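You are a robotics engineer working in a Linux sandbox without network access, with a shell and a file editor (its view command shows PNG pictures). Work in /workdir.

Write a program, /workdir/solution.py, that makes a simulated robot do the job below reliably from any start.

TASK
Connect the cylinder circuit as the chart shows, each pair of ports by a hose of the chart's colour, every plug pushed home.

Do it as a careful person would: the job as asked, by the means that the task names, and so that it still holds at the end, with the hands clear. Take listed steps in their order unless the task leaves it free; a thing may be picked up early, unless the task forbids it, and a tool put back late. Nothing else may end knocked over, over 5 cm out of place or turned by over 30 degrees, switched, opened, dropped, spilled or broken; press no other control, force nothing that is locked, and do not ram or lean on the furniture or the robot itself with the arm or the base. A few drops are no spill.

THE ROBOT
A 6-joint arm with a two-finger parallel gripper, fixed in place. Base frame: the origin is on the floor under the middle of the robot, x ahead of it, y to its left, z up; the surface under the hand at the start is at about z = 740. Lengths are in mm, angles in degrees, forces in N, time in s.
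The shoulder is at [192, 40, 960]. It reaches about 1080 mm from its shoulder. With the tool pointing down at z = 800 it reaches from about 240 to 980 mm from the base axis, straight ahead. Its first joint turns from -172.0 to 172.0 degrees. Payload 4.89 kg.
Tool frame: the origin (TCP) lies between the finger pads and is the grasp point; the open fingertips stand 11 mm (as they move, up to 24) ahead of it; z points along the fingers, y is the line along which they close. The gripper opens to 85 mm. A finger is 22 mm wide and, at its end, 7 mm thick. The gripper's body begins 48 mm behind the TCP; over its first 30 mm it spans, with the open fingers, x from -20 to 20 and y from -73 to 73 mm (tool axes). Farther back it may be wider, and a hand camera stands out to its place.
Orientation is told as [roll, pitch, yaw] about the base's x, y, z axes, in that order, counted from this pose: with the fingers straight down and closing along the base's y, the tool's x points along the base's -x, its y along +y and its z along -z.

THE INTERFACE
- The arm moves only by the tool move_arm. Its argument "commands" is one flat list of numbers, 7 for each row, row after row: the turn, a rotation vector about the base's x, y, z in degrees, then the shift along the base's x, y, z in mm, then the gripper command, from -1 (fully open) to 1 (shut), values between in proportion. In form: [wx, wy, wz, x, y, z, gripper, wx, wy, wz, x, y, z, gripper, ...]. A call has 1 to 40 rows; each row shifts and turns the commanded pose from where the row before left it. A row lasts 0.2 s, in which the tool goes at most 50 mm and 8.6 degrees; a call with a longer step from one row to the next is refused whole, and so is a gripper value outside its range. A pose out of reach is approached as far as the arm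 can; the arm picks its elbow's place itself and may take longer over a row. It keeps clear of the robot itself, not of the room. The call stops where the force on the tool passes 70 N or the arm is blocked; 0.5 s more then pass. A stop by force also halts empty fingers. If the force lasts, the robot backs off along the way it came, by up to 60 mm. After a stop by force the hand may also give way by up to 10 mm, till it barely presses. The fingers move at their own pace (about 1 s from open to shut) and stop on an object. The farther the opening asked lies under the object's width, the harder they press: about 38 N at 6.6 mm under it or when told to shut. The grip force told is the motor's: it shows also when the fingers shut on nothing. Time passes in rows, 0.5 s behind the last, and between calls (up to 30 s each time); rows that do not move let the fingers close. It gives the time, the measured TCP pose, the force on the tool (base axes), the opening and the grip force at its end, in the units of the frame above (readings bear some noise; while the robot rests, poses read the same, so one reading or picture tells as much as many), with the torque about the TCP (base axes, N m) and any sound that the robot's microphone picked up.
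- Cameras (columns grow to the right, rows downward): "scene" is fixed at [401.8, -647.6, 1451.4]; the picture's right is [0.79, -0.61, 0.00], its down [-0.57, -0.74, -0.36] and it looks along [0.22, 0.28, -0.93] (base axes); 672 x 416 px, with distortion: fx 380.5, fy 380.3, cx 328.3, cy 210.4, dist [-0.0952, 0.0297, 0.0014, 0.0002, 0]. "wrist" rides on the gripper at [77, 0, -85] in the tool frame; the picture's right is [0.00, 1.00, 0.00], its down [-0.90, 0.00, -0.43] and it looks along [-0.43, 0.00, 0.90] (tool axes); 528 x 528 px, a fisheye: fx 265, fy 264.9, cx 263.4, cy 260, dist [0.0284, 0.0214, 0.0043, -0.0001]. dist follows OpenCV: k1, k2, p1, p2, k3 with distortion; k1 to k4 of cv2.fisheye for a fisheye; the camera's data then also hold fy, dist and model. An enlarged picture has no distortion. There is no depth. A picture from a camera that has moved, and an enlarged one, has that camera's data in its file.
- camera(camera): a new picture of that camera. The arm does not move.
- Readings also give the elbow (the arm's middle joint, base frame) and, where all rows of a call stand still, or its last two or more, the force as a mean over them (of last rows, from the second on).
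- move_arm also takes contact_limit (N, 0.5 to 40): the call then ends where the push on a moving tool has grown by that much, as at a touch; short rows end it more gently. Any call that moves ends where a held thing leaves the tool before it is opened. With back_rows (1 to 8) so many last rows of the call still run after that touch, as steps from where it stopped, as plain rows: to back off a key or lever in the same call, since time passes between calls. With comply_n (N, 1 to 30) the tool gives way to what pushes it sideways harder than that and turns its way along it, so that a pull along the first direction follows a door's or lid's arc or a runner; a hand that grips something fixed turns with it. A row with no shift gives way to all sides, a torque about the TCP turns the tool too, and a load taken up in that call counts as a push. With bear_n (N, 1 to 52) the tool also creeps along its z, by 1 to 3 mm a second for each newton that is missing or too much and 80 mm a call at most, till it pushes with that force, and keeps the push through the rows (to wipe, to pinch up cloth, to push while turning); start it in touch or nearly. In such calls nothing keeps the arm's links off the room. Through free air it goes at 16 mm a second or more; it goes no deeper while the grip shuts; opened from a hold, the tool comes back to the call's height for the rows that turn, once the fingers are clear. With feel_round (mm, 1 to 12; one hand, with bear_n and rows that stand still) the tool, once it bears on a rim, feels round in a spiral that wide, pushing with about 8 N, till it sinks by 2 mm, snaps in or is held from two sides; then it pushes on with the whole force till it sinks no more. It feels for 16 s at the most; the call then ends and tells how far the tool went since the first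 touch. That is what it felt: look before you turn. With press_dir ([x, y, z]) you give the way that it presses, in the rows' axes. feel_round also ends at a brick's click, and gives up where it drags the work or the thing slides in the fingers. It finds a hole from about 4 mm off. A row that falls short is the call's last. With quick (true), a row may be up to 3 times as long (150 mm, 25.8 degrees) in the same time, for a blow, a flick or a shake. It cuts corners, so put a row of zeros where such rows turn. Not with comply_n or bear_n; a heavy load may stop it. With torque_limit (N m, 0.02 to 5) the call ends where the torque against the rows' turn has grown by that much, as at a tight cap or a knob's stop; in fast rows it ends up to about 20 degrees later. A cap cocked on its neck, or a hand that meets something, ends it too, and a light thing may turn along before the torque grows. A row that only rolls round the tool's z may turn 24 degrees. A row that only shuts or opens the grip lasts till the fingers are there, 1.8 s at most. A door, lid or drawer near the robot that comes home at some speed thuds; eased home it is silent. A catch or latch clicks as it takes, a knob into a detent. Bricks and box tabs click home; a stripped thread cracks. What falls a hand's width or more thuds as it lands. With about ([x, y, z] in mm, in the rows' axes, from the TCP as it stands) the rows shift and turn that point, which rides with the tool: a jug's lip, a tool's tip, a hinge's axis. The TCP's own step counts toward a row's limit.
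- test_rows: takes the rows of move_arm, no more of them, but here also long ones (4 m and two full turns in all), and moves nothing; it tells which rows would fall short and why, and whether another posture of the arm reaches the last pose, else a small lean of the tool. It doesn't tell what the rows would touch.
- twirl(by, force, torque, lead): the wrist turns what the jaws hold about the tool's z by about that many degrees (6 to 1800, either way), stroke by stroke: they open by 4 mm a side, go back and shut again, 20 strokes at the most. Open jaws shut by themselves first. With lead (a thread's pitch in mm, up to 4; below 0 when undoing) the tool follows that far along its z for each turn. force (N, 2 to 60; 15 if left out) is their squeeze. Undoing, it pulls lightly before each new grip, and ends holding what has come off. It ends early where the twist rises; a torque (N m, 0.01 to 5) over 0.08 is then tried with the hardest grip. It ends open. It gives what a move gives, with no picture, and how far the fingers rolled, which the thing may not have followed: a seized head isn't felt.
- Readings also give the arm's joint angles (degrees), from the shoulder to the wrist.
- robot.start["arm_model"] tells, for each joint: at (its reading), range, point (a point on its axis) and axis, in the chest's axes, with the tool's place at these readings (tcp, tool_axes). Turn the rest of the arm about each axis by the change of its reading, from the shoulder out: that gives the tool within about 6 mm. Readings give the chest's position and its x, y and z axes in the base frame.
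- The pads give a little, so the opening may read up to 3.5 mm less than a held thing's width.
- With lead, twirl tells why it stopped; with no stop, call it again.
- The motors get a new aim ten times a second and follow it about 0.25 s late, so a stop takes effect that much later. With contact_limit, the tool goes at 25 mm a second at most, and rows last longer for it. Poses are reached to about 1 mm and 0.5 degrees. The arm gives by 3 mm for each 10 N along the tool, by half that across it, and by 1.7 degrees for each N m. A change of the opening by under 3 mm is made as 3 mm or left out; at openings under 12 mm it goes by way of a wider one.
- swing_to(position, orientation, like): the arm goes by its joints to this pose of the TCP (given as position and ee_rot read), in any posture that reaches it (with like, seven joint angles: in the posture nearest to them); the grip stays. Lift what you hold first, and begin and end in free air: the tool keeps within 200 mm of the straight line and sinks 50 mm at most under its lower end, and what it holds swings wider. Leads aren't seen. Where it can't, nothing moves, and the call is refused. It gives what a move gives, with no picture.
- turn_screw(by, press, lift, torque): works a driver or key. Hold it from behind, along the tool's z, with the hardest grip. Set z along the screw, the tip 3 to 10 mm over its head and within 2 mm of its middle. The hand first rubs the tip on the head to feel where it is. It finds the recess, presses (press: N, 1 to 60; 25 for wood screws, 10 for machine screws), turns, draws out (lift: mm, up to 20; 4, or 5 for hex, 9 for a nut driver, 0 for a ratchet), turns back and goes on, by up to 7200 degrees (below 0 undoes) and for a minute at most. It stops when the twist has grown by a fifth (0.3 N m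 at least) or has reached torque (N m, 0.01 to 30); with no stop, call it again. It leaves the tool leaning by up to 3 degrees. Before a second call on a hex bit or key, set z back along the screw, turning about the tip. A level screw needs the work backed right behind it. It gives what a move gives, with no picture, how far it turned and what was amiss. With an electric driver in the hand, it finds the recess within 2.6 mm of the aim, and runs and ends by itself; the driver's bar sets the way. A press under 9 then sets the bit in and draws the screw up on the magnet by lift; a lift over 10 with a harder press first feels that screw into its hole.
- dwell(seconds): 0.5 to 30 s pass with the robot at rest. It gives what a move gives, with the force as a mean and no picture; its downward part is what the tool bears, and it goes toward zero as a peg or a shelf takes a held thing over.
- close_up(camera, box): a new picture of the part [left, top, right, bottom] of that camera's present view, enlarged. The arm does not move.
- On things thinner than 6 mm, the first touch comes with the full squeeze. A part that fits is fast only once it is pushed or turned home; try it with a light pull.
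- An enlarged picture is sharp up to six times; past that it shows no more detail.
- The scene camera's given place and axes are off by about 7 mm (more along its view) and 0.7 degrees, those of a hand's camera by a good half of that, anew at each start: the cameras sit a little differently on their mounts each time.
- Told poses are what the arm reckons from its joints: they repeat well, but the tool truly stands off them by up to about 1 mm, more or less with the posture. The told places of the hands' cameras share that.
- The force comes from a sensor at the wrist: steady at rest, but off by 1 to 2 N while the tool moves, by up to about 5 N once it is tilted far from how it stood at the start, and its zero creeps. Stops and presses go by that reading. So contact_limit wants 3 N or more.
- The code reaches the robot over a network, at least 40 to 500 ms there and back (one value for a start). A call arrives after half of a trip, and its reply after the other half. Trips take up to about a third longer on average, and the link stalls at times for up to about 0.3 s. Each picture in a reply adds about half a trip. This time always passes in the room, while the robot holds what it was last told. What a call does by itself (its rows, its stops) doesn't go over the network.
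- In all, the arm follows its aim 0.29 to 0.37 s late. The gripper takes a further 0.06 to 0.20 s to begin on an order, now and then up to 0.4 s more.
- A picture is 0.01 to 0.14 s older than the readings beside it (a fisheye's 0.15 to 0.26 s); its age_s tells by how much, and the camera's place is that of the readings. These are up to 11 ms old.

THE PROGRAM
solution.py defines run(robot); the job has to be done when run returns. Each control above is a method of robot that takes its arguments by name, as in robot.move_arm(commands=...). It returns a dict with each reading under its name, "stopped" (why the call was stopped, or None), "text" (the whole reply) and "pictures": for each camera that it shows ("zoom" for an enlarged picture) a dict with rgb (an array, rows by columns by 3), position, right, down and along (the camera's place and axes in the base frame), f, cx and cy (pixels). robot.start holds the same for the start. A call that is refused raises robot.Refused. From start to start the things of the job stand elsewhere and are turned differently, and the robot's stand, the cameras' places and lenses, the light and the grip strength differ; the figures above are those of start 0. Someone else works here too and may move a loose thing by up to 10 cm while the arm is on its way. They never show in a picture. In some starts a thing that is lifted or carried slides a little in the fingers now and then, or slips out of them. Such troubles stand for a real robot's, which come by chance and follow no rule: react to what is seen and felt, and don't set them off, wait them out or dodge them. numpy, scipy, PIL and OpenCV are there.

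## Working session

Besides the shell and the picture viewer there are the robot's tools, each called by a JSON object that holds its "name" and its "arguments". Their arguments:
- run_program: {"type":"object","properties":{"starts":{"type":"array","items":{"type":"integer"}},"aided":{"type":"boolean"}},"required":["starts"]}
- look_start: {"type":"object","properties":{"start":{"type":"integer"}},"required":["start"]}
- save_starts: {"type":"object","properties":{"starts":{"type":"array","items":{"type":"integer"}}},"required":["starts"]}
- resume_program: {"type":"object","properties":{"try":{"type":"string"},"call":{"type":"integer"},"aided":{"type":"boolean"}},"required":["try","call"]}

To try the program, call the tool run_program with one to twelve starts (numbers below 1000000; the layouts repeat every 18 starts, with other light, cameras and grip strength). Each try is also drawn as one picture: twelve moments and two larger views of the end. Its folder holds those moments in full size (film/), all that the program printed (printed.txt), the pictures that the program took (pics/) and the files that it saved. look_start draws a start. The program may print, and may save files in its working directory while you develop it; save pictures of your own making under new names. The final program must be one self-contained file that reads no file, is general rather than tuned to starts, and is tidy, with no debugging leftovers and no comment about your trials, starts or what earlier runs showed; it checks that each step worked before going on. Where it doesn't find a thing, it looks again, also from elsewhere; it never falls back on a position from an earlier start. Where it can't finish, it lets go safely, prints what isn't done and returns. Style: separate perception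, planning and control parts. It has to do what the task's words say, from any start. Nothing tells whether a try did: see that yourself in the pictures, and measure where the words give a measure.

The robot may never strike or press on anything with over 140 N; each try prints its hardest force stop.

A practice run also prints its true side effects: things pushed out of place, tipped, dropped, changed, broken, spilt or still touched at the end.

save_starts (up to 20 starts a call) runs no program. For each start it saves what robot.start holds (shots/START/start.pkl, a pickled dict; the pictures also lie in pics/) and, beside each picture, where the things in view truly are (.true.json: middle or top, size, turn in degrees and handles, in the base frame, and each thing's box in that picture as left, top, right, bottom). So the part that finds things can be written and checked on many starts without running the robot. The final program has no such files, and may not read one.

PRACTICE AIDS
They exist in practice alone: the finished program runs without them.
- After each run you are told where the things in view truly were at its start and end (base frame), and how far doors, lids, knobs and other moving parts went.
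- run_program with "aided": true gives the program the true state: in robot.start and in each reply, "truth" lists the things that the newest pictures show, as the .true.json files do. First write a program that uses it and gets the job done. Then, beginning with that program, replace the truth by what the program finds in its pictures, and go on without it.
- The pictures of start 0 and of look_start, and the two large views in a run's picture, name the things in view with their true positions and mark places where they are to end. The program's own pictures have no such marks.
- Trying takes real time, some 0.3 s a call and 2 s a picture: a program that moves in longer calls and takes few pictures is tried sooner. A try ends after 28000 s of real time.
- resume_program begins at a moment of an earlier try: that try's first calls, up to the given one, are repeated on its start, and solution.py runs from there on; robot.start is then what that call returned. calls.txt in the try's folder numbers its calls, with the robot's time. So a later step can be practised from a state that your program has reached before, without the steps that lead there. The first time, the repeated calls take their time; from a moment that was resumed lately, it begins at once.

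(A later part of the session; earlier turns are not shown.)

View /workdir/dev/o.png

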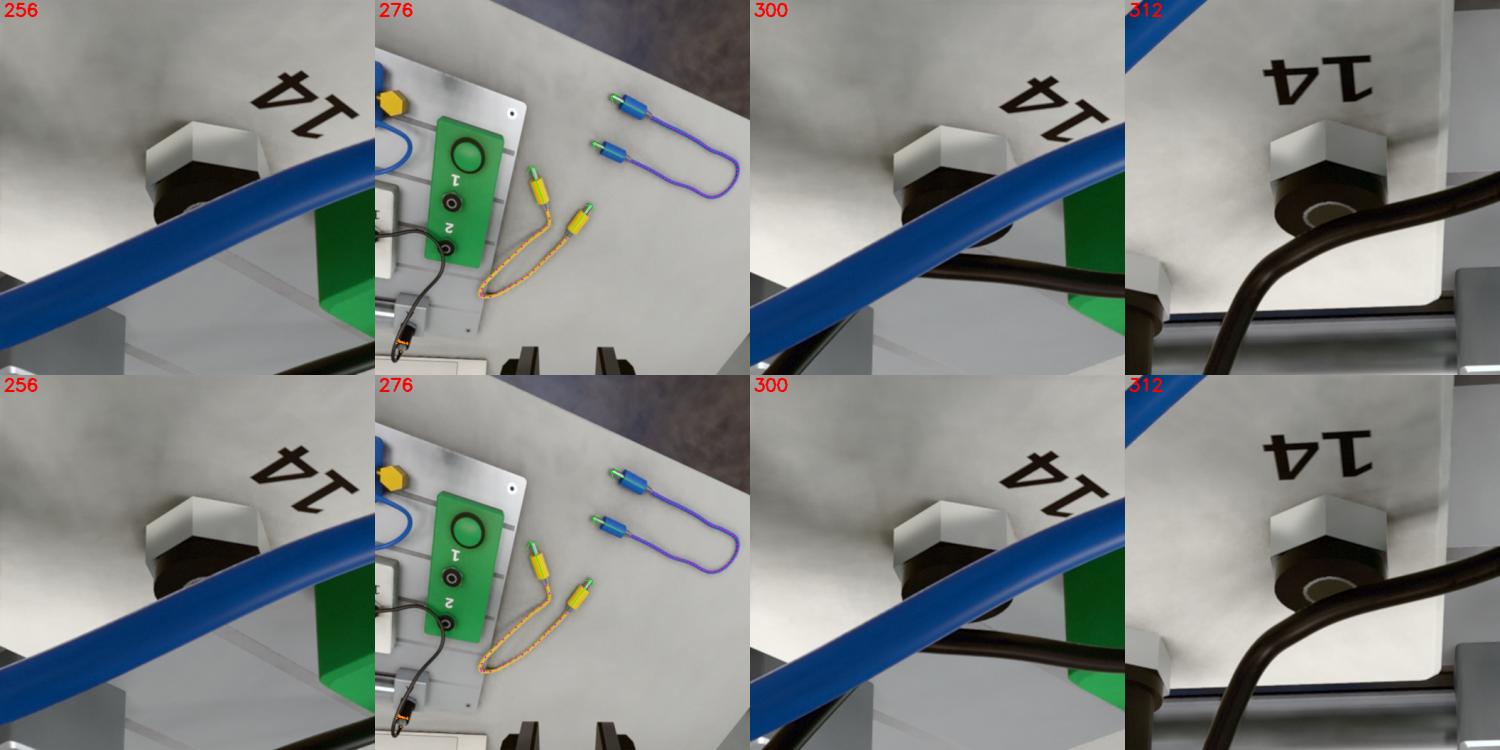

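```bash
cd /workdir && ls && wc -l src/* && cat src/10_base.py src/15_world.py
```

```text
dev
pics
runs
shots
solution.py
src
start0
  167 src/10_base.py
  115 src/15_world.py
  195 src/20_view.py
  266 src/25_detect.py
   59 src/27_hand.py
  437 src/30_plan.py
  238 src/40_control.py
  128 src/45_eyes.py
  261 src/50_job.py
 1866 total
"""Plumb a pneumatic training board as its chart shows.

A plug lies flat and has to go in upright, so the hand takes it leaning over the
hose, pitches through a right angle and pushes it home leaning the other way.

Parts: models of kit and robot, perception, planning, control, and the job itself.
Lengths are in mm, angles in degrees, forces in N.
"""
import itertools
from dataclasses import dataclass, field

import cv2
import numpy as np
from scipy import ndimage
from scipy.optimize import least_squares, linear_sum_assignment
from scipy.spatial import cKDTree
from scipy.spatial.transform import Rotation

# =============================================================================
# Models of the kit and the robot
# =============================================================================

# Board frame: origin on the mouth of valve port 1, u from the green to the red
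# valve, v towards the cylinder, w up.
PORTS = {
    "P1": (-46, -92), "P2": (0, -92), "P3": (46, -92),
    "green 1": (-138, -35), "green 2": (-138, 13), "red 1": (138, -35), "red 2": (138, 13),
    "valve 1": (0, 0), "valve 14": (-68, 16), "valve 12": (68, 16),
    "valve 4": (-26, 50), "valve 2": (26, 50), "A": (-108, 130), "B": (68, 130),
}
BLOCKS = {  # u from, u to, v from, v to, w of the top
    "plate": (-190, 190, -133, 157, -37),
    "green": (-175, -121, -102, 33, -12), "red": (121, 175, -102, 33, -12),
    "blue": (-69, 69, -124, -77, -12), "valve": (-86, 86, -28, 67, -12),
    "rear cap": (-125, -91, 100, 144, -12), "front cap": (51, 85, 100, 144, -12),
    "barrel": (-91, 51, 111, 133, -13), "rod": (85, 127, 117, 127, -19),
    "knob": (127, 149, 112, 132, -14), "inlet": (-92, -69, -110, -90, -14),
}
BUTTONS = ((-148, -80), (148, -80))
BUTTON_RADIUS, BUTTON_TOP = 17, -2
COLLAR_RADIUS, RING_RADIUS = 10.5, 3.7
PORT_HEIGHT = 48.2            # port mouths over the table
TABLE_GUESS = 740.0

# A plug is placed by the middle of its coloured body; its axis points to the tip.
BODY_RADIUS, BODY_HALF = 7.0, 13.0
TIP_RADIUS, TIP_END, CONE_END = 3.0, 26.0, 21.0
HOSE_RADIUS, HOSE_LENGTH = 2.0, 305.0
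SEATED = 13.0                 # a plug that is home: its centre over the port's mouth
COLOURS = ("blue", "yellow", "black")

UP = np.array([0.0, 0.0, 1.0])
TOOL_DOWN = np.diag([-1.0, 1.0, -1.0])
CAMERA_AT = np.array([77.0, 0.0, -85.0])
FULL_GAP = 85.0


def unit(v):
    v = np.asarray(v, float)
    return v / np.maximum(np.linalg.norm(v, axis=-1, keepdims=True), 1e-9)


def wrap(angle):
    return (angle + 180.0) % 360.0 - 180.0


def heading(v):
    return np.degrees(np.arctan2(v[..., 1], v[..., 0]))


def level(angle):
    """Horizontal unit vector(s) of a heading."""
    a = np.radians(angle)
    return np.stack([np.cos(a), np.sin(a), np.zeros_like(a)], -1)


def turn(axis, angle):
    return Rotation.from_rotvec(unit(axis) * angle, degrees=True).as_matrix()


def tool_rotation(angles):
    """Tool axes (columns) for [roll, pitch, yaw]; takes a stack of them as well."""
    return Rotation.from_euler("xyz", angles, degrees=True).as_matrix() @ TOOL_DOWN


def tool_angles(rot):
    return Rotation.from_matrix(rot @ TOOL_DOWN).as_euler("xyz", degrees=True)


def lattice(*axes):
    """All combinations of the given coordinates, one per row."""
    return np.stack(np.meshgrid(*axes, indexing="ij"), -1).reshape(-1, len(axes)).astype(float)


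def ramp(x, low, high):
    return np.clip((x - low) / (high - low), 0.0, 1.0).astype(np.float32)


@dataclass
class Frame:
    """A level frame: an origin and the heading of its first axis."""
    origin: np.ndarray
    yaw: float

    @property
    def axes(self):
        return turn(UP, self.yaw)

    def world(self, local):
        return np.asarray(local, float) @ self.axes.T + self.origin

    def local(self, world):
        return (np.asarray(world, float) - self.origin) @ self.axes


class Board(Frame):
    @property
    def table(self):
        return self.origin[2] - PORT_HEIGHT

    def port(self, name):
        return self.world((*PORTS[name], 0))


class Kinematics:
    """Closed-form joint angles of the six-joint arm in its elbow-up, wrist-up posture."""

    def __init__(self, start):
        model = start["arm_model"]
        point, axis = np.array(model["point"], float), np.array(model["axis"], float)
        side = axis[1]

        def in_plane(v):
            return np.linalg.norm(v - (v @ side) * side)

        self.base = np.array(start["chest position"], float) + point[0]
        self.upper, self.fore = in_plane(point[3] - point[1]), in_plane(point[4] - point[3])
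        self.offset = (point[5] - point[0]) @ side
        self.link = abs((point[6] - point[5]) @ axis[5])
        self.tool = (np.array(model["tcp"]) - point[5]) @ axis[6]
        self.limits = np.array(model["range"], float)[[0, 1, 3, 4, 5, 6]]

    def solve(self, pos, rot):
        """Joint angles, whether they are usable, and points on the links, for stacks of poses."""
        z = rot[..., 2]
        wrist = pos - self.tool * z - self.base
        reach = np.maximum(np.hypot(wrist[..., 0], wrist[..., 1]), 1e-6)
        q1 = heading(wrist) - np.degrees(np.arcsin(np.clip(self.offset / reach, -1, 1)))
        out, side = level(q1), level(q1 + 90)
        pitch = np.arctan2(-np.sum(z * out, -1), -z[..., 2])
        link = np.cos(pitch)[..., None] * out - np.sin(pitch)[..., None] * UP
        joint4 = wrist - self.link * link
        a, b = np.sum(joint4 * out, -1), joint4[..., 2]
        cos3 = (a * a + b * b - self.upper ** 2 - self.fore ** 2) / (2 * self.upper * self.fore)
        q3 = np.arccos(np.clip(cos3, -1, 1))
        q2 = np.arctan2(a, b) - np.arctan2(self.fore * np.sin(q3), self.upper + self.fore * np.cos(q3))
        q5 = np.arccos(np.clip(np.sum(z * side, -1), -1, 1))
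        q6 = np.arctan2(np.sum(rot[..., 0] * np.cross(link, z), -1), -np.sum(rot[..., 0] * link, -1))
        q = np.stack([wrap(q1)] + [np.degrees(x) for x in (q2, q3, q2 + q3 - pitch, q5, q6)], -1)
        margin = np.array([5, 3, 12, 5, 5, 3])
        ok = np.all((q > self.limits[:, 0] + margin) & (q < self.limits[:, 1] - margin), -1)
        ok &= (reach > self.offset + 110) & (q[..., 4] > 18) & (q[..., 4] < 162)
        forearm = joint4 - self.offset * side
        elbow = self.upper * (np.sin(q2)[..., None] * out + np.cos(q2)[..., None] * UP)
        links = np.stack([wrist, wrist - 45 * z, joint4, forearm, 0.7 * forearm + 0.3 * elbow], -2)
        return q, ok, links + self.base


CHART_HALF_WIDTH, CHART_SLOPE, CHART_TILT = 212.0, 306.0, 60.0
CHART_SCALE, CHART_ORIGIN = 0.9, 130.3    # of the drawn board; valve port 1 from the card's foot


class Chart(Frame):
    """The tent card; its origin is the middle of its front foot."""

    def drawn(self, u, v):
        """Where the card shows a place of the board."""
        rise = CHART_ORIGIN + CHART_SCALE * v
        tilt = np.radians(CHART_TILT)
        return self.world((CHART_SCALE * u, rise * np.cos(tilt), rise * np.sin(tilt)))


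@dataclass(eq=False)
class Plug:
    colour: str
    centre: np.ndarray
    axis: np.ndarray
    score: float = 1.0
    port: str = None                  # where it is seated
    partner: "Plug" = field(default=None, repr=False)
    hose: np.ndarray = field(default=None, repr=False)   # points from its rear onwards
    sureness: float = 0.0             # that the hose ends at the partner

    def at(self, along):
        return self.centre + np.multiply.outer(along, self.axis)


class Terrain:
    """Heights of everything rigid: table, board, chart and seated plugs."""
    STEP, U0, V0 = 2.0, -760.0, -300.0
    WALL, TABLE_HALF = 470.0, 560.0
    LOOP_TOP, LOOP_REACH = 228.0, 230.0    # of a seated plug's hose: over the table, and from its port

    def __init__(self, board, front_edge, chart=None):
        self.board, self.front_edge, self.chart = board, front_edge, chart
        self.seated = {}              # port -> colour
        self.maps = {}

    def seat(self, port, colour):
        if colour is None:
            self.seated.pop(port, None)
        else:
            self.seated[port] = colour
        self.maps = {}

    def seated_plug(self, port):
        return Plug(self.seated[port], self.board.port(port) + SEATED * UP, -UP, port=port)

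    def build(self, margin):
        u, v = np.meshgrid(np.arange(self.U0, -self.U0, self.STEP), np.arange(self.V0, 600, self.STEP),
                           indexing="ij")
        w = np.full(u.shape, -PORT_HEIGHT, np.float32)
        for u0, u1, v0, v1, top in BLOCKS.values():
            inside = (u > u0 - margin) & (u < u1 + margin) & (v > v0 - margin) & (v < v1 + margin)
            w[inside] = np.maximum(w[inside], top)
        discs = [(at, BUTTON_RADIUS, BUTTON_TOP + 3) for at in BUTTONS]
        discs += [(at, COLLAR_RADIUS, 0) for at in PORTS.values()]
        discs += [(PORTS[port], BODY_RADIUS, SEATED + CONE_END + 3) for port in self.seated]
        for (cu, cv), radius, top in discs:
            inside = np.hypot(u - cu, v - cv) < radius + margin
            w[inside] = np.maximum(w[inside], top)
        if self.chart is not None:
            card = self.chart.local(self.board.world(np.stack([u, v, 0 * u], -1)))
            tilt, keep = np.radians(CHART_TILT), margin + 10
            slope = np.minimum((card[..., 1] + keep) * np.tan(tilt), CHART_SLOPE * np.sin(tilt) + keep)
            beside = np.abs(card[..., 0]) > CHART_HALF_WIDTH + keep
            w = np.maximum(w, np.where(beside, 0, slope) - PORT_HEIGHT)
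        w[v > self.WALL] = 2000
        return (w + self.board.origin[2]).astype(np.float32)

    def height(self, points, margin=0.0):
        """The top of what stands at the points' places, widened by a margin."""
        if margin not in self.maps:
            self.maps[margin] = self.build(margin)
        grid, local = self.maps[margin], self.board.local(points)
        i = np.clip(np.rint((local[..., 0] - self.U0) / self.STEP).astype(int), 0, grid.shape[0] - 1)
        j = np.clip(np.rint((local[..., 1] - self.V0) / self.STEP).astype(int), 0, grid.shape[1] - 1)
        return grid[i, j]

    def canopy(self, points):
        """The height up to which the seated plugs' hoses may stand."""
        nearest = np.full(points.shape[:-1], self.LOOP_REACH)
        for port in self.seated:
            nearest = np.minimum(nearest, np.linalg.norm((points - self.board.port(port))[..., :2], axis=-1))
        return self.board.table + self.LOOP_TOP * np.sqrt(1 - (nearest / self.LOOP_REACH) ** 2)

    def distances(self, origin, rays):
        """How far rays run before they meet one of the board's blocks."""
        start, steps = self.board.local(origin), (1 / (rays @ self.board.axes + 1e-9)).astype(np.float32)
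        nearest = np.full(len(rays), 5000, np.float32)
        for u0, u1, v0, v1, top in BLOCKS.values():
            a, b = ((corner - start).astype(np.float32) * steps for corner in ((u0, v0, -PORT_HEIGHT), (u1, v1, top)))
            enter, leave = np.minimum(a, b).max(1), np.maximum(a, b).min(1)
            nearest = np.where((enter < leave) & (enter > 0), np.minimum(nearest, enter), nearest)
        return nearest

    def from_edge(self, points):
        """Distance from the table's front edge, positive on the table."""
        local = self.board.local(points)
        return local[..., 1] - self.front_edge[0] - self.front_edge[1] * local[..., 0]


def hand_boxes(gap):
    """The hand as boxes in the tool frame: x from, x to, y from, y to, z from, z to."""
    g = gap / 2
    tip = 24 - 13 * (gap / FULL_GAP) ** 2.5
    finger = [(-11, 11, g, g + 7.5, tip - 38, tip), (-11, 11, g + 7, g + 14, tip - 40, tip - 6),
              (-19, 19, g + 3, min(g + 34, 70), -48, tip - 37), (-20, 20, g + 20, min(g + 56, 73), -72, -38)]
    mirrored = [(x0, x1, -y1, -y0, z0, z1) for x0, x1, y0, y1, z0, z1 in finger]
    body = [(-20, 20, -42, 42, -98, -48), (-55, -32, -17, 17, -118, -79), (37, 70, -6, 6, -123, -99)]
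    return np.array(finger + mirrored + body, float)
```

```bash
cd /workdir && cat src/30_plan.py
```

```text
# =============================================================================
# Planning
# =============================================================================

LOOK = unit([-0.17, 0.0, 1.0])    # the camera's ray that the fingers leave free, in the tool frame
PAD_HALF, PAD_END = 11.0, 24.0
APPROACH, HOVER, RETREAT = 35.0, 50.0, 45.0
RELEASE_GAP = 24.0
TETHER = 265.0                    # how far a plug may go from the other end of its hose
HANG, HANG_ASIDE = 268.0, 40.0    # the far tip of a hose that hangs from an upright plug: under it, and off the hand
LAID = 225.0                      # from a port to the loose plug of a hose that is laid out straight


def hold_rotation(axis, side, lean):
    """Tool axes with the fingers at `lean` to a plug's axis and the hand on the given side of it."""
    c, s = np.cos(np.radians(lean))[..., None], np.sin(np.radians(lean))[..., None]
    x, z = s * axis + c * side, c * axis - s * side
    return np.stack([x, np.cross(z, x), z], -1)


@dataclass
class Hold:
    """How a plug sits between the pads: its centre in the tool frame and its angle to the fingers."""
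    centre: np.ndarray
    lean: float
    backwards: bool = False       # the camera is on the hose's side

    @classmethod
    def planned(cls, lean, depth, backwards=False):
        """The pads' lowest corner `depth` under the plug's axis, and their edge clear of a port's collar."""
        acute = np.radians(min(lean, 180 - lean, 89))
        if lean <= 55:
            along = min(-1.0, SEATED - 3 - (depth + 7.8) * np.tan(acute))
        else:
            behind = depth / np.tan(acute)
            along = (behind - min(depth * np.tan(acute), 2 * PAD_HALF / np.sin(acute) - behind)) / 2
        sign = 1 if lean <= 90 else -1
        hold = cls(np.array([-sign * PAD_HALF, 0, PAD_END]), lean, backwards)
        hold.centre += depth * hold.side - sign * along * hold.forward
        return hold

    @property
    def forward(self):
        return np.array([np.sin(np.radians(self.lean)), 0, np.cos(np.radians(self.lean))])

    @property
    def side(self):
        return np.cross((0, 1, 0), self.forward)

    @property
    def axis(self):
        return -self.forward if self.backwards else self.forward

    @property
    def tip(self):
        return self.centre + TIP_END * self.axis

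    @property
    def pushable(self):
        """Whether the plug can go home before the pads meet the port's collar."""
        corner, lean = np.array([-PAD_HALF, 0, PAD_END]) - self.centre, np.radians(self.lean)
        edge = corner @ self.axis + min((7.8 - corner @ self.side) * np.tan(lean), 2 * PAD_HALF * np.sin(lean))
        return not self.backwards and 20 < self.lean < 60 and edge < SEATED

    def pose(self, centre, axis, side):
        """The tool pose(s) that put the held plug at a place."""
        rot = hold_rotation(-axis if self.backwards else axis, side, np.asarray(self.lean))
        return centre - rot @ self.centre, rot


# Holds with their costs: those that can push a plug home, and all that can move one.
PUSH_HOLDS = [(Hold.planned(lean, depth), abs(lean - 38) / 10 + (6 - depth) * 1.2)
              for lean in (30, 35, 40, 45, 50) for depth in (6.0, 4.5)]
ANY_HOLDS = [(Hold.planned(lean, depth, backwards), abs(lean - 80) / 40 + (6 - depth) * 0.8)
             for lean in range(30, 131, 20) for depth in (6.0, 4.0) for backwards in (False, True)]


@dataclass
class Grasp:
    cost: float
    hold: Hold
    pos: np.ndarray
    rot: np.ndarray
    gap: float
    way: np.ndarray               # from where the fingers come, and whither they lift

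    @property
    def above(self):
        return self.pos + APPROACH * self.way


class Hand:
    """The hand's shape at one opening, as points on its outside and as boxes."""

    def __init__(self, gap):
        boxes = hand_boxes(gap)
        fine = [0, 1, 4, 5]
        camera = (63, 101, -16, 16, -114, -79)
        drum = np.concatenate([level(np.arange(0, 360, 20.0)) * 40 + z * UP for z in range(-97, -200, -17)])
        self.fingers = np.concatenate([self.edges(box, 4) for box in boxes[fine]])
        self.body = np.concatenate([drum] + [self.edges(box, 12) for box in (*np.delete(boxes, fine, 0), camera)])
        self.boxes = np.vstack([boxes, camera, (-38, 38, -38, 38, -200, -97)])

    @staticmethod
    def edges(box, step):
        limits = np.reshape(box, (3, 2))
        points = lattice(*(np.linspace(low, high, int((high - low) / step) + 2) for low, high in limits))
        return points[np.isclose(points[..., None], limits).any(2).sum(1) >= 2]


def place(points, pos, rot):
    """Tool-frame points in the base frame, for a stack of poses."""
    return points @ np.swapaxes(rot, -1, -2) + pos[..., None, :]


def clutter_of(plugs, but=None):
    """Hoses and loose plugs as rows of x, y, z, radius. The hose right behind plug `but` is left out."""
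    rows = []
    for plug in plugs:
        if plug.hose is not None and len(plug.hose):
            hose = plug.hose
            if but is not None and but in (plug, plug.partner):
                hose = hose[np.linalg.norm(hose - but.centre, axis=1) > 45]
            rows.append(np.c_[hose, np.full(len(hose), HOSE_RADIUS)])
        if plug is not but and plug.port is None:
            rows.append(np.c_[plug.at(np.arange(-15, 21, 2.5)), np.full(15, BODY_RADIUS)])
    return merged(rows)


def merged(clutters):
    rows = np.concatenate([np.zeros((0, 4)), *clutters])
    return rows[np.unique(np.rint(rows / (4, 4, 4, 1)), axis=0, return_index=True)[1]]


def off_clutter(points, clutter):
    """Distances to the nearest clutter, in as many dimensions as the points have."""
    size = points.shape[-1]
    return cKDTree(clutter[:, :size]).query(points)[0] if len(clutter) else np.full(points.shape[:-1], np.inf)


def wrap_cost(sides, hose_ways):
    """The cost of having the hand on the side of a port that its plug's hose runs to."""
    return 2 * (np.degrees(np.arccos(np.clip(-unit(hose_ways * (1, 1, 0)) @ sides.T, -1, 1))) / 100) ** 3


def coil_cost(change):
    """The cost of turning a plug about the vertical while its hose is fast at the other end."""
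    return 1.5 * (np.abs(change) / 100) ** 3


class Planner:
    def __init__(self, kinematics, terrain):
        self.kinematics, self.terrain = kinematics, terrain
        self.hands = {}
        self.rng = np.random.default_rng(1)

    def hand(self, gap):
        gap = round(gap)
        if gap not in self.hands:
            self.hands[gap] = Hand(gap)
        return self.hands[gap]

    def room(self, pos, rot, gap):
        """By how much the hand and the wrist clear the rigid things; negative if out of reach."""
        _, ok, links = self.kinematics.solve(pos, rot)
        hand, room = self.hand(gap), np.full(len(pos), -np.inf)
        if ok.any():
            parts = ((place(hand.fingers, pos[ok], rot[ok]), 1.5, 0), (place(hand.body, pos[ok], rot[ok]), 7, 5),
                     (links[ok], 55, 62))
            room[ok] = np.min([(points[..., 2] - self.terrain.height(points, margin)).min(1) - keep
                               for points, margin, keep in parts], 0)
        return room

    def headroom(self, pos, rot, gap):
        """By how much the hand is above all that the seated plugs' hoses can reach."""
        hand = self.hand(gap)
        points = place(np.concatenate([hand.fingers[::7], hand.body[::3]]), pos, rot)
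        return (points[..., 2] - self.terrain.canopy(points)).min(-1)

    def winding(self, pos, rot):
        """The hand's turn about the vertical, counted through the wrist's range without a jump."""
        joints = self.kinematics.solve(pos, rot)[0]
        return joints[..., 0] - joints[..., 5]

    def snags(self, pos, rot, gap, clutter, margin=1.5):
        """How much of the clutter lies in the hand: in the fingers, and in the rest of it. Plugs count most."""
        boxes, counts = self.hand(gap).boxes, np.zeros((len(pos), 2))
        for i, (p, r) in enumerate(zip(pos, rot)):
            near = clutter[np.linalg.norm(clutter[:, :3] - p, axis=1) < 200]
            local, radius = ((near[:, :3] - p) @ r)[:, None], near[:, 3:, None] + margin
            inside = np.all((local > boxes[:, ::2] - radius) & (local < boxes[:, 1::2] + radius), 2)
            counts[i] = (near[:, 3] / HOSE_RADIUS) @ np.c_[inside[:, [0, 1, 4, 5]].any(1), inside.any(1)]
        return counts - counts[:, :1] * (0, 1)

    def viewpoints(self, target, wishes, distance, now, facing=None):
        """Tool poses that see a target from well-spread directions near the wished rays (and hand yaw)."""
        tilt, bearing, yaw, near = lattice(np.arange(0, 56, 11), np.arange(0, 360, 20), np.arange(0, 360, 30),
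                                           (1.3, 1.0, 0.8, 0.65)).T
        rays = level(bearing) * np.sin(np.radians(tilt))[:, None] - np.outer(np.cos(np.radians(tilt)), UP)
        rot = tool_rotation(np.outer(yaw, UP))
        axes = np.cross(rot @ LOOK, rays)
        angles = np.arccos(np.clip(np.sum(rot @ LOOK * rays, 1, keepdims=True), -1, 1))
        rot = Rotation.from_rotvec(unit(axes) * angles).as_matrix() @ rot
        pos = target - rays * (distance * near)[:, None] - rot @ CAMERA_AT
        joints, ok, _ = self.kinematics.solve(pos, rot)
        sight = target - rays[:, None] * np.arange(14, 200, 4.0)[:, None]
        ok &= pos[:, 2] > np.maximum(self.terrain.board.table + 170, self.terrain.canopy(pos) + 35)
        hidden = np.any(sight[..., 2] < self.terrain.height(sight, 3), 1)
        cost = np.where(ok, 6 * np.abs(1 - near) + 6 * hidden, np.inf)
        if facing is not None:
            cost += np.abs(wrap(yaw - facing)) / 15
        last, poses = self.kinematics.solve(*now)[0], []
        for wish in wishes:
            total = cost + np.degrees(np.arccos(np.clip(rays @ unit(wish), -1, 1))) / 8
            total += np.abs(joints - last).sum(1) / 150 + np.abs(joints[:, 5]) / 200
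            order = np.argsort(total)[:60]
            order = order[np.isfinite(total[order]) & (self.room(pos[order], rot[order], FULL_GAP) > 15)
                          & (self.headroom(pos[order], rot[order], FULL_GAP) > 0)]
            if len(order):
                poses.append((pos[order[0]], rot[order[0]]))
                last = joints[order[0]]
                cost = cost + 8 * ramp(rays @ rays[order[0]], np.cos(np.radians(30)), np.cos(np.radians(15)))
        return poses

    def grasps(self, plug, holds, clutter, daring):
        """The best ways to take a plug in each of the holds; `daring` lets dearer ones have their turn."""
        top = unit(UP - plug.axis * plug.axis[2] + (1e-3, 0, 0))
        top = unit(top - plug.axis * (top @ plug.axis))
        rolls = np.array([0, 7, 14, 25, 40, 60, 80, 100, 125, 150, 175])
        roll, skew = lattice(np.r_[rolls, -rolls[1:]], (0, -8, 8, -16, 16)).T
        sides = np.outer(np.cos(np.radians(roll)), top) + np.outer(np.sin(np.radians(roll)), np.cross(plug.axis, top))
        axes = (np.outer(np.cos(np.radians(skew)), plug.axis)
                + np.sin(np.radians(skew))[:, None] * np.cross(sides, plug.axis))
        ways = np.tile(UP, (len(sides), 1)) if plug.axis[2] < -0.9 else sides
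        found = []
        for hold, extra in holds:
            pos, rot = hold.pose(plug.centre, axes, sides)
            options = []
            for gap, price in ((27, 0.0), (21, 1.5)):
                room = np.minimum(self.room(pos, rot, gap), self.room(pos + APPROACH * ways, rot, gap))
                fit = np.flatnonzero((room > -0.5) & (np.abs(skew) < (1 if plug.port else 2 * (gap - 18))))
                snags = sum(self.snags(pos[fit] + lift * ways[fit], rot[fit], gap, clutter) for lift in (0, 15))
                snags[:, 0] += self.snags(pos[fit], rot[fit], 16, clutter)[:, 0]
                cost = (extra + price + np.abs(skew[fit]) / 4 + 3 * (top[2] - sides[fit, 2])
                        + np.abs(roll[fit]) / 15 * top[2] ** 2 + snags @ (0.5, 0.06))
                cost += daring * self.rng.random(len(fit))
                options += [Grasp(c, hold, pos[i], rot[i], gap, ways[i]) for c, i in zip(cost, fit)]
            found += sorted(options, key=lambda grasp: grasp.cost)[:2]
        return sorted(found, key=lambda grasp: grasp.cost)

    def stances(self, hold, port, clutter):
        """All round a port: the hand's side, its pose with the held plug home, and the cost of that pose."""
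        sides = level(np.arange(0, 360, 10.0))
        pos, rot = hold.pose(self.terrain.board.port(port) + SEATED * UP, -UP, sides)
        stations = (pos + 2 * UP, pos + HOVER * UP, pos - RETREAT * rot[..., 2])
        room = np.min([self.room(p, rot, RELEASE_GAP) for p in stations], 0)
        snags = sum(self.snags(p, rot, RELEASE_GAP, clutter, margin) for p in stations[:2] for margin in (1.5, 12))
        cost = snags @ (0.08, 0.08) + 2 * ramp(np.abs(self.kinematics.solve(pos, rot)[0][:, 5]), 150, 170)
        return sides, pos, rot, np.where(room > -1, cost, np.inf)

    def insertions(self, hold, port, tether, clutter, start=None):
        """Tool poses over a port for the held plug, as (cost, position, axes), cheapest first."""
        sides, pos, rot, cost = self.stances(hold, port, clutter)
        cost = cost + wrap_cost(sides, tether - self.terrain.board.port(port))
        if start is not None:
            cost = cost + coil_cost(self.winding(pos, rot) - self.winding(*start))
        return [(cost[i], pos[i] + HOVER * UP, rot[i]) for i in np.argsort(cost) if np.isfinite(cost[i])]

    def first_grasp(self, plug, ports, clutter, others, daring):
        """The best grasp from which a whole hose can be lifted and laid from one of its ports, or None."""
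        for grasp in self.grasps(plug, PUSH_HOLDS, clutter, daring)[:4]:
            if self.laying((grasp.above, grasp.rot), grasp.hold, ports, others, 0):
                return grasp
        return None

    def second_grasp(self, plug, port, tether, clutter, others, daring):
        """The best grasp from which a hose's loose end can go straight into the port, or None."""
        options = [(grasp.cost + cost, grasp, pos, rot)
                   for grasp in self.grasps(plug, PUSH_HOLDS, clutter, daring)[:10]
                   for cost, pos, rot in self.insertions(grasp.hold, port, tether, others, (grasp.pos, grasp.rot))[:3]]
        for cost, grasp, pos, rot in sorted(options, key=lambda option: option[0])[:12]:
            if cost < 30 + 5 * daring and self.carry((grasp.above, grasp.rot), (pos, rot), grasp.hold, tether, others):
                return grasp
        return None

    def landings(self, hold, ports, clutter):
        """Which port to serve first and where to lay the hose's other plug, as (cost, port, place)."""
        terrain, regrasp, options = self.terrain, Hold.planned(40, 6.0), []
        bearing, reach = lattice(np.arange(0, 360, 8), (LAID - 60, LAID - 30, LAID)).T
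        ways, scatter = level(bearing), lattice((-22, 0, 22), (-22, 0, 22))
        for first, second in (ports, ports[::-1]):
            mouth = terrain.board.port(first)
            spots = mouth + reach[:, None] * ways
            spots[:, 2] = terrain.height(spots) + BODY_RADIUS + 3
            near = spots[:, None] + scatter[:, :1] * ways[:, None] + scatter[:, 1:] * np.cross(UP, ways)[:, None]
            bad = terrain.height(near, 14) > np.minimum(terrain.height(near), terrain.board.table + 12) + 2
            bad = bad + 2.0 * (terrain.from_edge(near) < 30) + ramp(off_clutter(near[..., :2], clutter), 32, 16)
            cost = 10 * bad.mean(1) + (LAID - reach) / 25 + ramp(terrain.from_edge(spots), 130, 50)
            line = mouth + np.linspace(0.2, 0.9, 8)[:, None, None] * (spots - mouth)
            cost += 3 * ramp(off_clutter(line[..., :2], clutter), 25, 8).mean(0)
            for swing in (-25, 25, 0):
                axes = unit(level(bearing + swing) - 0.3 * UP)
                pos, rot = regrasp.pose(spots, axes, unit(UP - axes * axes[:, 2:]))
                cost += 3 * (self.room(pos, rot, 27) < -1)
            cost += self.snags(pos, rot, 27, clutter, 8) @ (0.08, 0.08)
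            sides, end_pos, end_rot, price = self.stances(regrasp, second, clutter)
            price = price + wrap_cost(sides, mouth - terrain.board.port(second))
            cost += (price + coil_cost(self.winding(end_pos, end_rot) - self.winding(pos, rot)[:, None])).min(1)
            sides, _, _, price = self.stances(hold, first, clutter)
            cost += (price + wrap_cost(sides, ways)).min(1)
            options += [(c, first, spot) for c, spot in zip(cost, spots) if np.isfinite(c)]
        return options

    def laying(self, start, hold, ports, clutter, daring):
        """How to lift a hose clear, set its hanging plug down and draw the held one over a port.

        Gives the port, the other plug's place and the path, or None.
        """
        terrain = self.terrain
        heights = terrain.board.table + np.array([360, 440, 540])
        options = [(cost + np.linalg.norm((spot - start[0])[:2]) / 120 + daring * self.rng.random(), port, spot)
                   for cost, port, spot in self.landings(hold, ports, clutter)]

        def trouble(pos, rot):
            held = place(hold.centre[None], pos, rot)[:, 0]
            tip = held - np.outer(HANG + 70 * (1 + (rot @ hold.axis)[:, 2]), UP)
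            hanging = tip[:, 2] > terrain.board.table
            low = hanging & (tip[:, 2] < terrain.height(tip, 30) + 5) | (off_clutter(tip, clutter) < 35)
            moves = np.linalg.norm(np.diff(held[:, :2], axis=0), axis=1)
            return (low | ~hanging | (terrain.from_edge(held) < 10))[1:] @ moves / 25 + len(pos) / 15

        for _, port, spot in sorted(options, key=lambda option: option[0])[:8]:
            for _, pos, rot in self.insertions(hold, port, spot, clutter)[:3]:
                way = unit((spot - terrain.board.port(port)) * (1, 1, 0))
                pivot = spot + TIP_END * way - (BODY_RADIUS + 3) * UP
                end = pos + rot @ hold.centre - pivot
                share = np.linspace(0, 1, 24)[:, None]
                angle, radius = share * np.arctan2(-end @ way, end[2]), HANG + share * (np.linalg.norm(end) - HANG)
                arc = pivot + radius * (np.cos(angle) * UP - np.sin(angle) * way) - rot @ hold.centre
                arc += (1 - share) * HANG_ASIDE * (rot @ hold.side)
                arc_rot = np.tile(rot, (len(arc), 1, 1))
                paths = (path[:2] for path in self.paths(start, (arc[0], rot), hold.centre, heights, 18, 5))
                paths = [path for path in paths if self.passable(*path, 14)] if self.passable(arc, arc_rot, 14) else []
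                if paths:
                    lift, lift_rot = min(paths, key=lambda path: trouble(*path))
                    return port, spot, (np.vstack([lift, arc[1:]]), np.concatenate([lift_rot, arc_rot[1:]]))
        return None

    def resting_places(self, hold, start, tether, clutter):
        """Tool poses over places where a leaning grasp can take the held plug, as (cost, position, axes)."""
        board = self.terrain.board
        u, v, bearing = lattice(np.arange(-380, 381, 20), np.arange(-160, 200, 20), np.arange(0, 360, 20)).T
        centres, axes = board.world(np.stack([u, v, 0 * u + BODY_RADIUS + 1.5 - PORT_HEIGHT], 1)), level(bearing)
        away = np.linalg.norm(centres - tether, axis=1)
        ok = (self.terrain.height(centres, 30) < board.table + 1) & (self.terrain.from_edge(centres) > 70)
        ok &= (away < TETHER - 15) & (away > 50)
        centres, axes, bearing = centres[ok], axes[ok], bearing[ok]
        pos, rot = hold.pose(centres, axes, UP)
        cost = np.linalg.norm(pos - start[0], axis=1) / 60 + coil_cost(self.winding(pos, rot) - self.winding(*start))
        cost += 1 - np.sum(axes * unit(centres - tether), 1) + 5 * ramp(off_clutter(centres, clutter), 45, 15)
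        regrasp = Hold.planned(45, 6.0)
        for swing, shift in ((0, 0), (-25, 20), (25, 20), (-50, 0), (50, 0)):
            outward = unit((centres - self.kinematics.base) * (1, 1, 0))
            ok = self.kinematics.solve(*regrasp.pose(centres + shift * outward, level(bearing + swing), UP))[1]
            cost += np.where(ok, 0, 30 if swing == 0 else 100 / abs(swing))
        cost[~self.kinematics.solve(pos, rot)[1]] = np.inf
        order = np.argsort(cost)[:150]
        pos, rot, cost = pos[order], rot[order], cost[order]
        room = np.minimum(self.room(pos, rot, RELEASE_GAP), self.room(pos + APPROACH * UP, rot, RELEASE_GAP))
        return [(cost[i], pos[i] + APPROACH * UP, rot[i]) for i in np.flatnonzero(room > 0)]

    def relocation(self, plug, tether, clutter, others, daring):
        """The best grasp for only laying the plug somewhere handier, or None."""
        options = [(grasp.cost + cost, grasp, pos, rot)
                   for grasp in self.grasps(plug, ANY_HOLDS, clutter, daring)[:16]
                   for cost, pos, rot in self.resting_places(grasp.hold, (grasp.pos, grasp.rot), tether, others)[:2]]
        for _, grasp, pos, rot in sorted(options, key=lambda option: option[0])[:12]:
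            if self.carry((grasp.above, grasp.rot), (pos, rot), grasp.hold, tether, others):
                return grasp
        return None

    def paths(self, start, goal, about, heights, step, spin):
        """Paths that take the tool's point `about` up, across and down: positions, axes, and which go across."""
        (p0, r0), (p1, r1) = start, goal
        p0, p1 = p0 + r0 @ about, p1 + r1 @ about
        a0, a1 = tool_angles(r0), tool_angles(r1)
        change = wrap(a1 - a0)
        change[2] += 360 * np.rint((self.winding(*goal) - self.winding(*start) - change[2]) / 360)
        for pull, height in itertools.product((0, 70, -70, 140, 220), heights):
            ends = []
            for p, r in ((p0, r0), (p1, r1)):
                column = p + np.outer(np.linspace(0, max(height - p[2], 0), 12), UP)
                ok = self.kinematics.solve(column + 8 * UP - r @ about, np.tile(r, (12, 1, 1)))[1]
                ends.append(column[max(np.cumprod(ok).sum() - 1, 0)])
            via = (ends[0] + ends[1]) / 2
            via = via + max(height - via[2], 0) * UP - pull * unit((via - self.kinematics.base) * (1, 1, 0))
            corners = np.array([p0, ends[0], via, ends[1], p1])
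            shares = np.array([0, 0, 0.5, 1, 1])
            effort = np.maximum(np.linalg.norm(np.diff(corners, axis=0), axis=1) / step,
                                np.diff(shares) * np.linalg.norm(change) / spin)
            knots = np.r_[0, np.cumsum(np.ceil(effort))] + np.arange(5) * 1e-6
            ticks = np.arange(1, max(knots[-1], 1.5))
            rot = tool_rotation(a0 + np.outer(np.interp(ticks, knots, shares), change))
            pos = np.stack([np.interp(ticks, knots, c) for c in corners.T], 1) - rot @ about
            yield pos, rot, (ticks >= knots[1] - 0.5) & (ticks <= knots[3] + 0.5)

    def passable(self, pos, rot, gap):
        joints, ok, _ = self.kinematics.solve(pos, rot)
        return ok.all() and np.all(np.abs(np.diff(joints, axis=0)) < 35) and self.room(pos, rot, gap).min() > 0

    def travel(self, start, goal, gap):
        """A path for the empty hand over the hoses, or None."""
        heights = self.terrain.board.table + np.array([170, 220, 275, 350, 120])
        for pos, rot, across in self.paths(start, goal, np.zeros(3), heights, 42, 7.5):
            if np.all(self.headroom(pos[across], rot[across], gap) > 0) and self.passable(pos, rot, gap):
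                return pos, rot
        return None

    def carry(self, start, goal, hold, tether, clutter):
        """A path for a held plug that neither pulls on its hose nor ploughs through others, or None."""
        heights = self.terrain.board.table + np.array([60, 115, 150, 185])
        best, least = None, np.inf
        for count, (pos, rot, _) in enumerate(self.paths(start, goal, hold.centre, heights, 14, 5)):
            if best is not None and count % len(heights) == 0:
                break
            plug = place(hold.centre + np.outer((-CONE_END, 0, TIP_END), hold.axis), pos, rot)
            low = (plug[..., 2] - self.terrain.height(plug, 14)).min(1)
            if not self.passable(pos, rot, 14) or low.min() < min(12, low[0] - 1, low[-1] - 1):
                continue
            reach = np.linalg.norm(plug[:, 0] - tether, axis=1)
            cost = max(reach.max() - max(TETHER - 25, reach[0], reach[-1]), 0) / 4 + len(pos) / 30
            cost += (self.snags(pos[::2], rot[::2], 14, clutter) @ (0.1, 0.05)).sum()
            if cost < least:
                best, least = (pos, rot), cost
        return best
```

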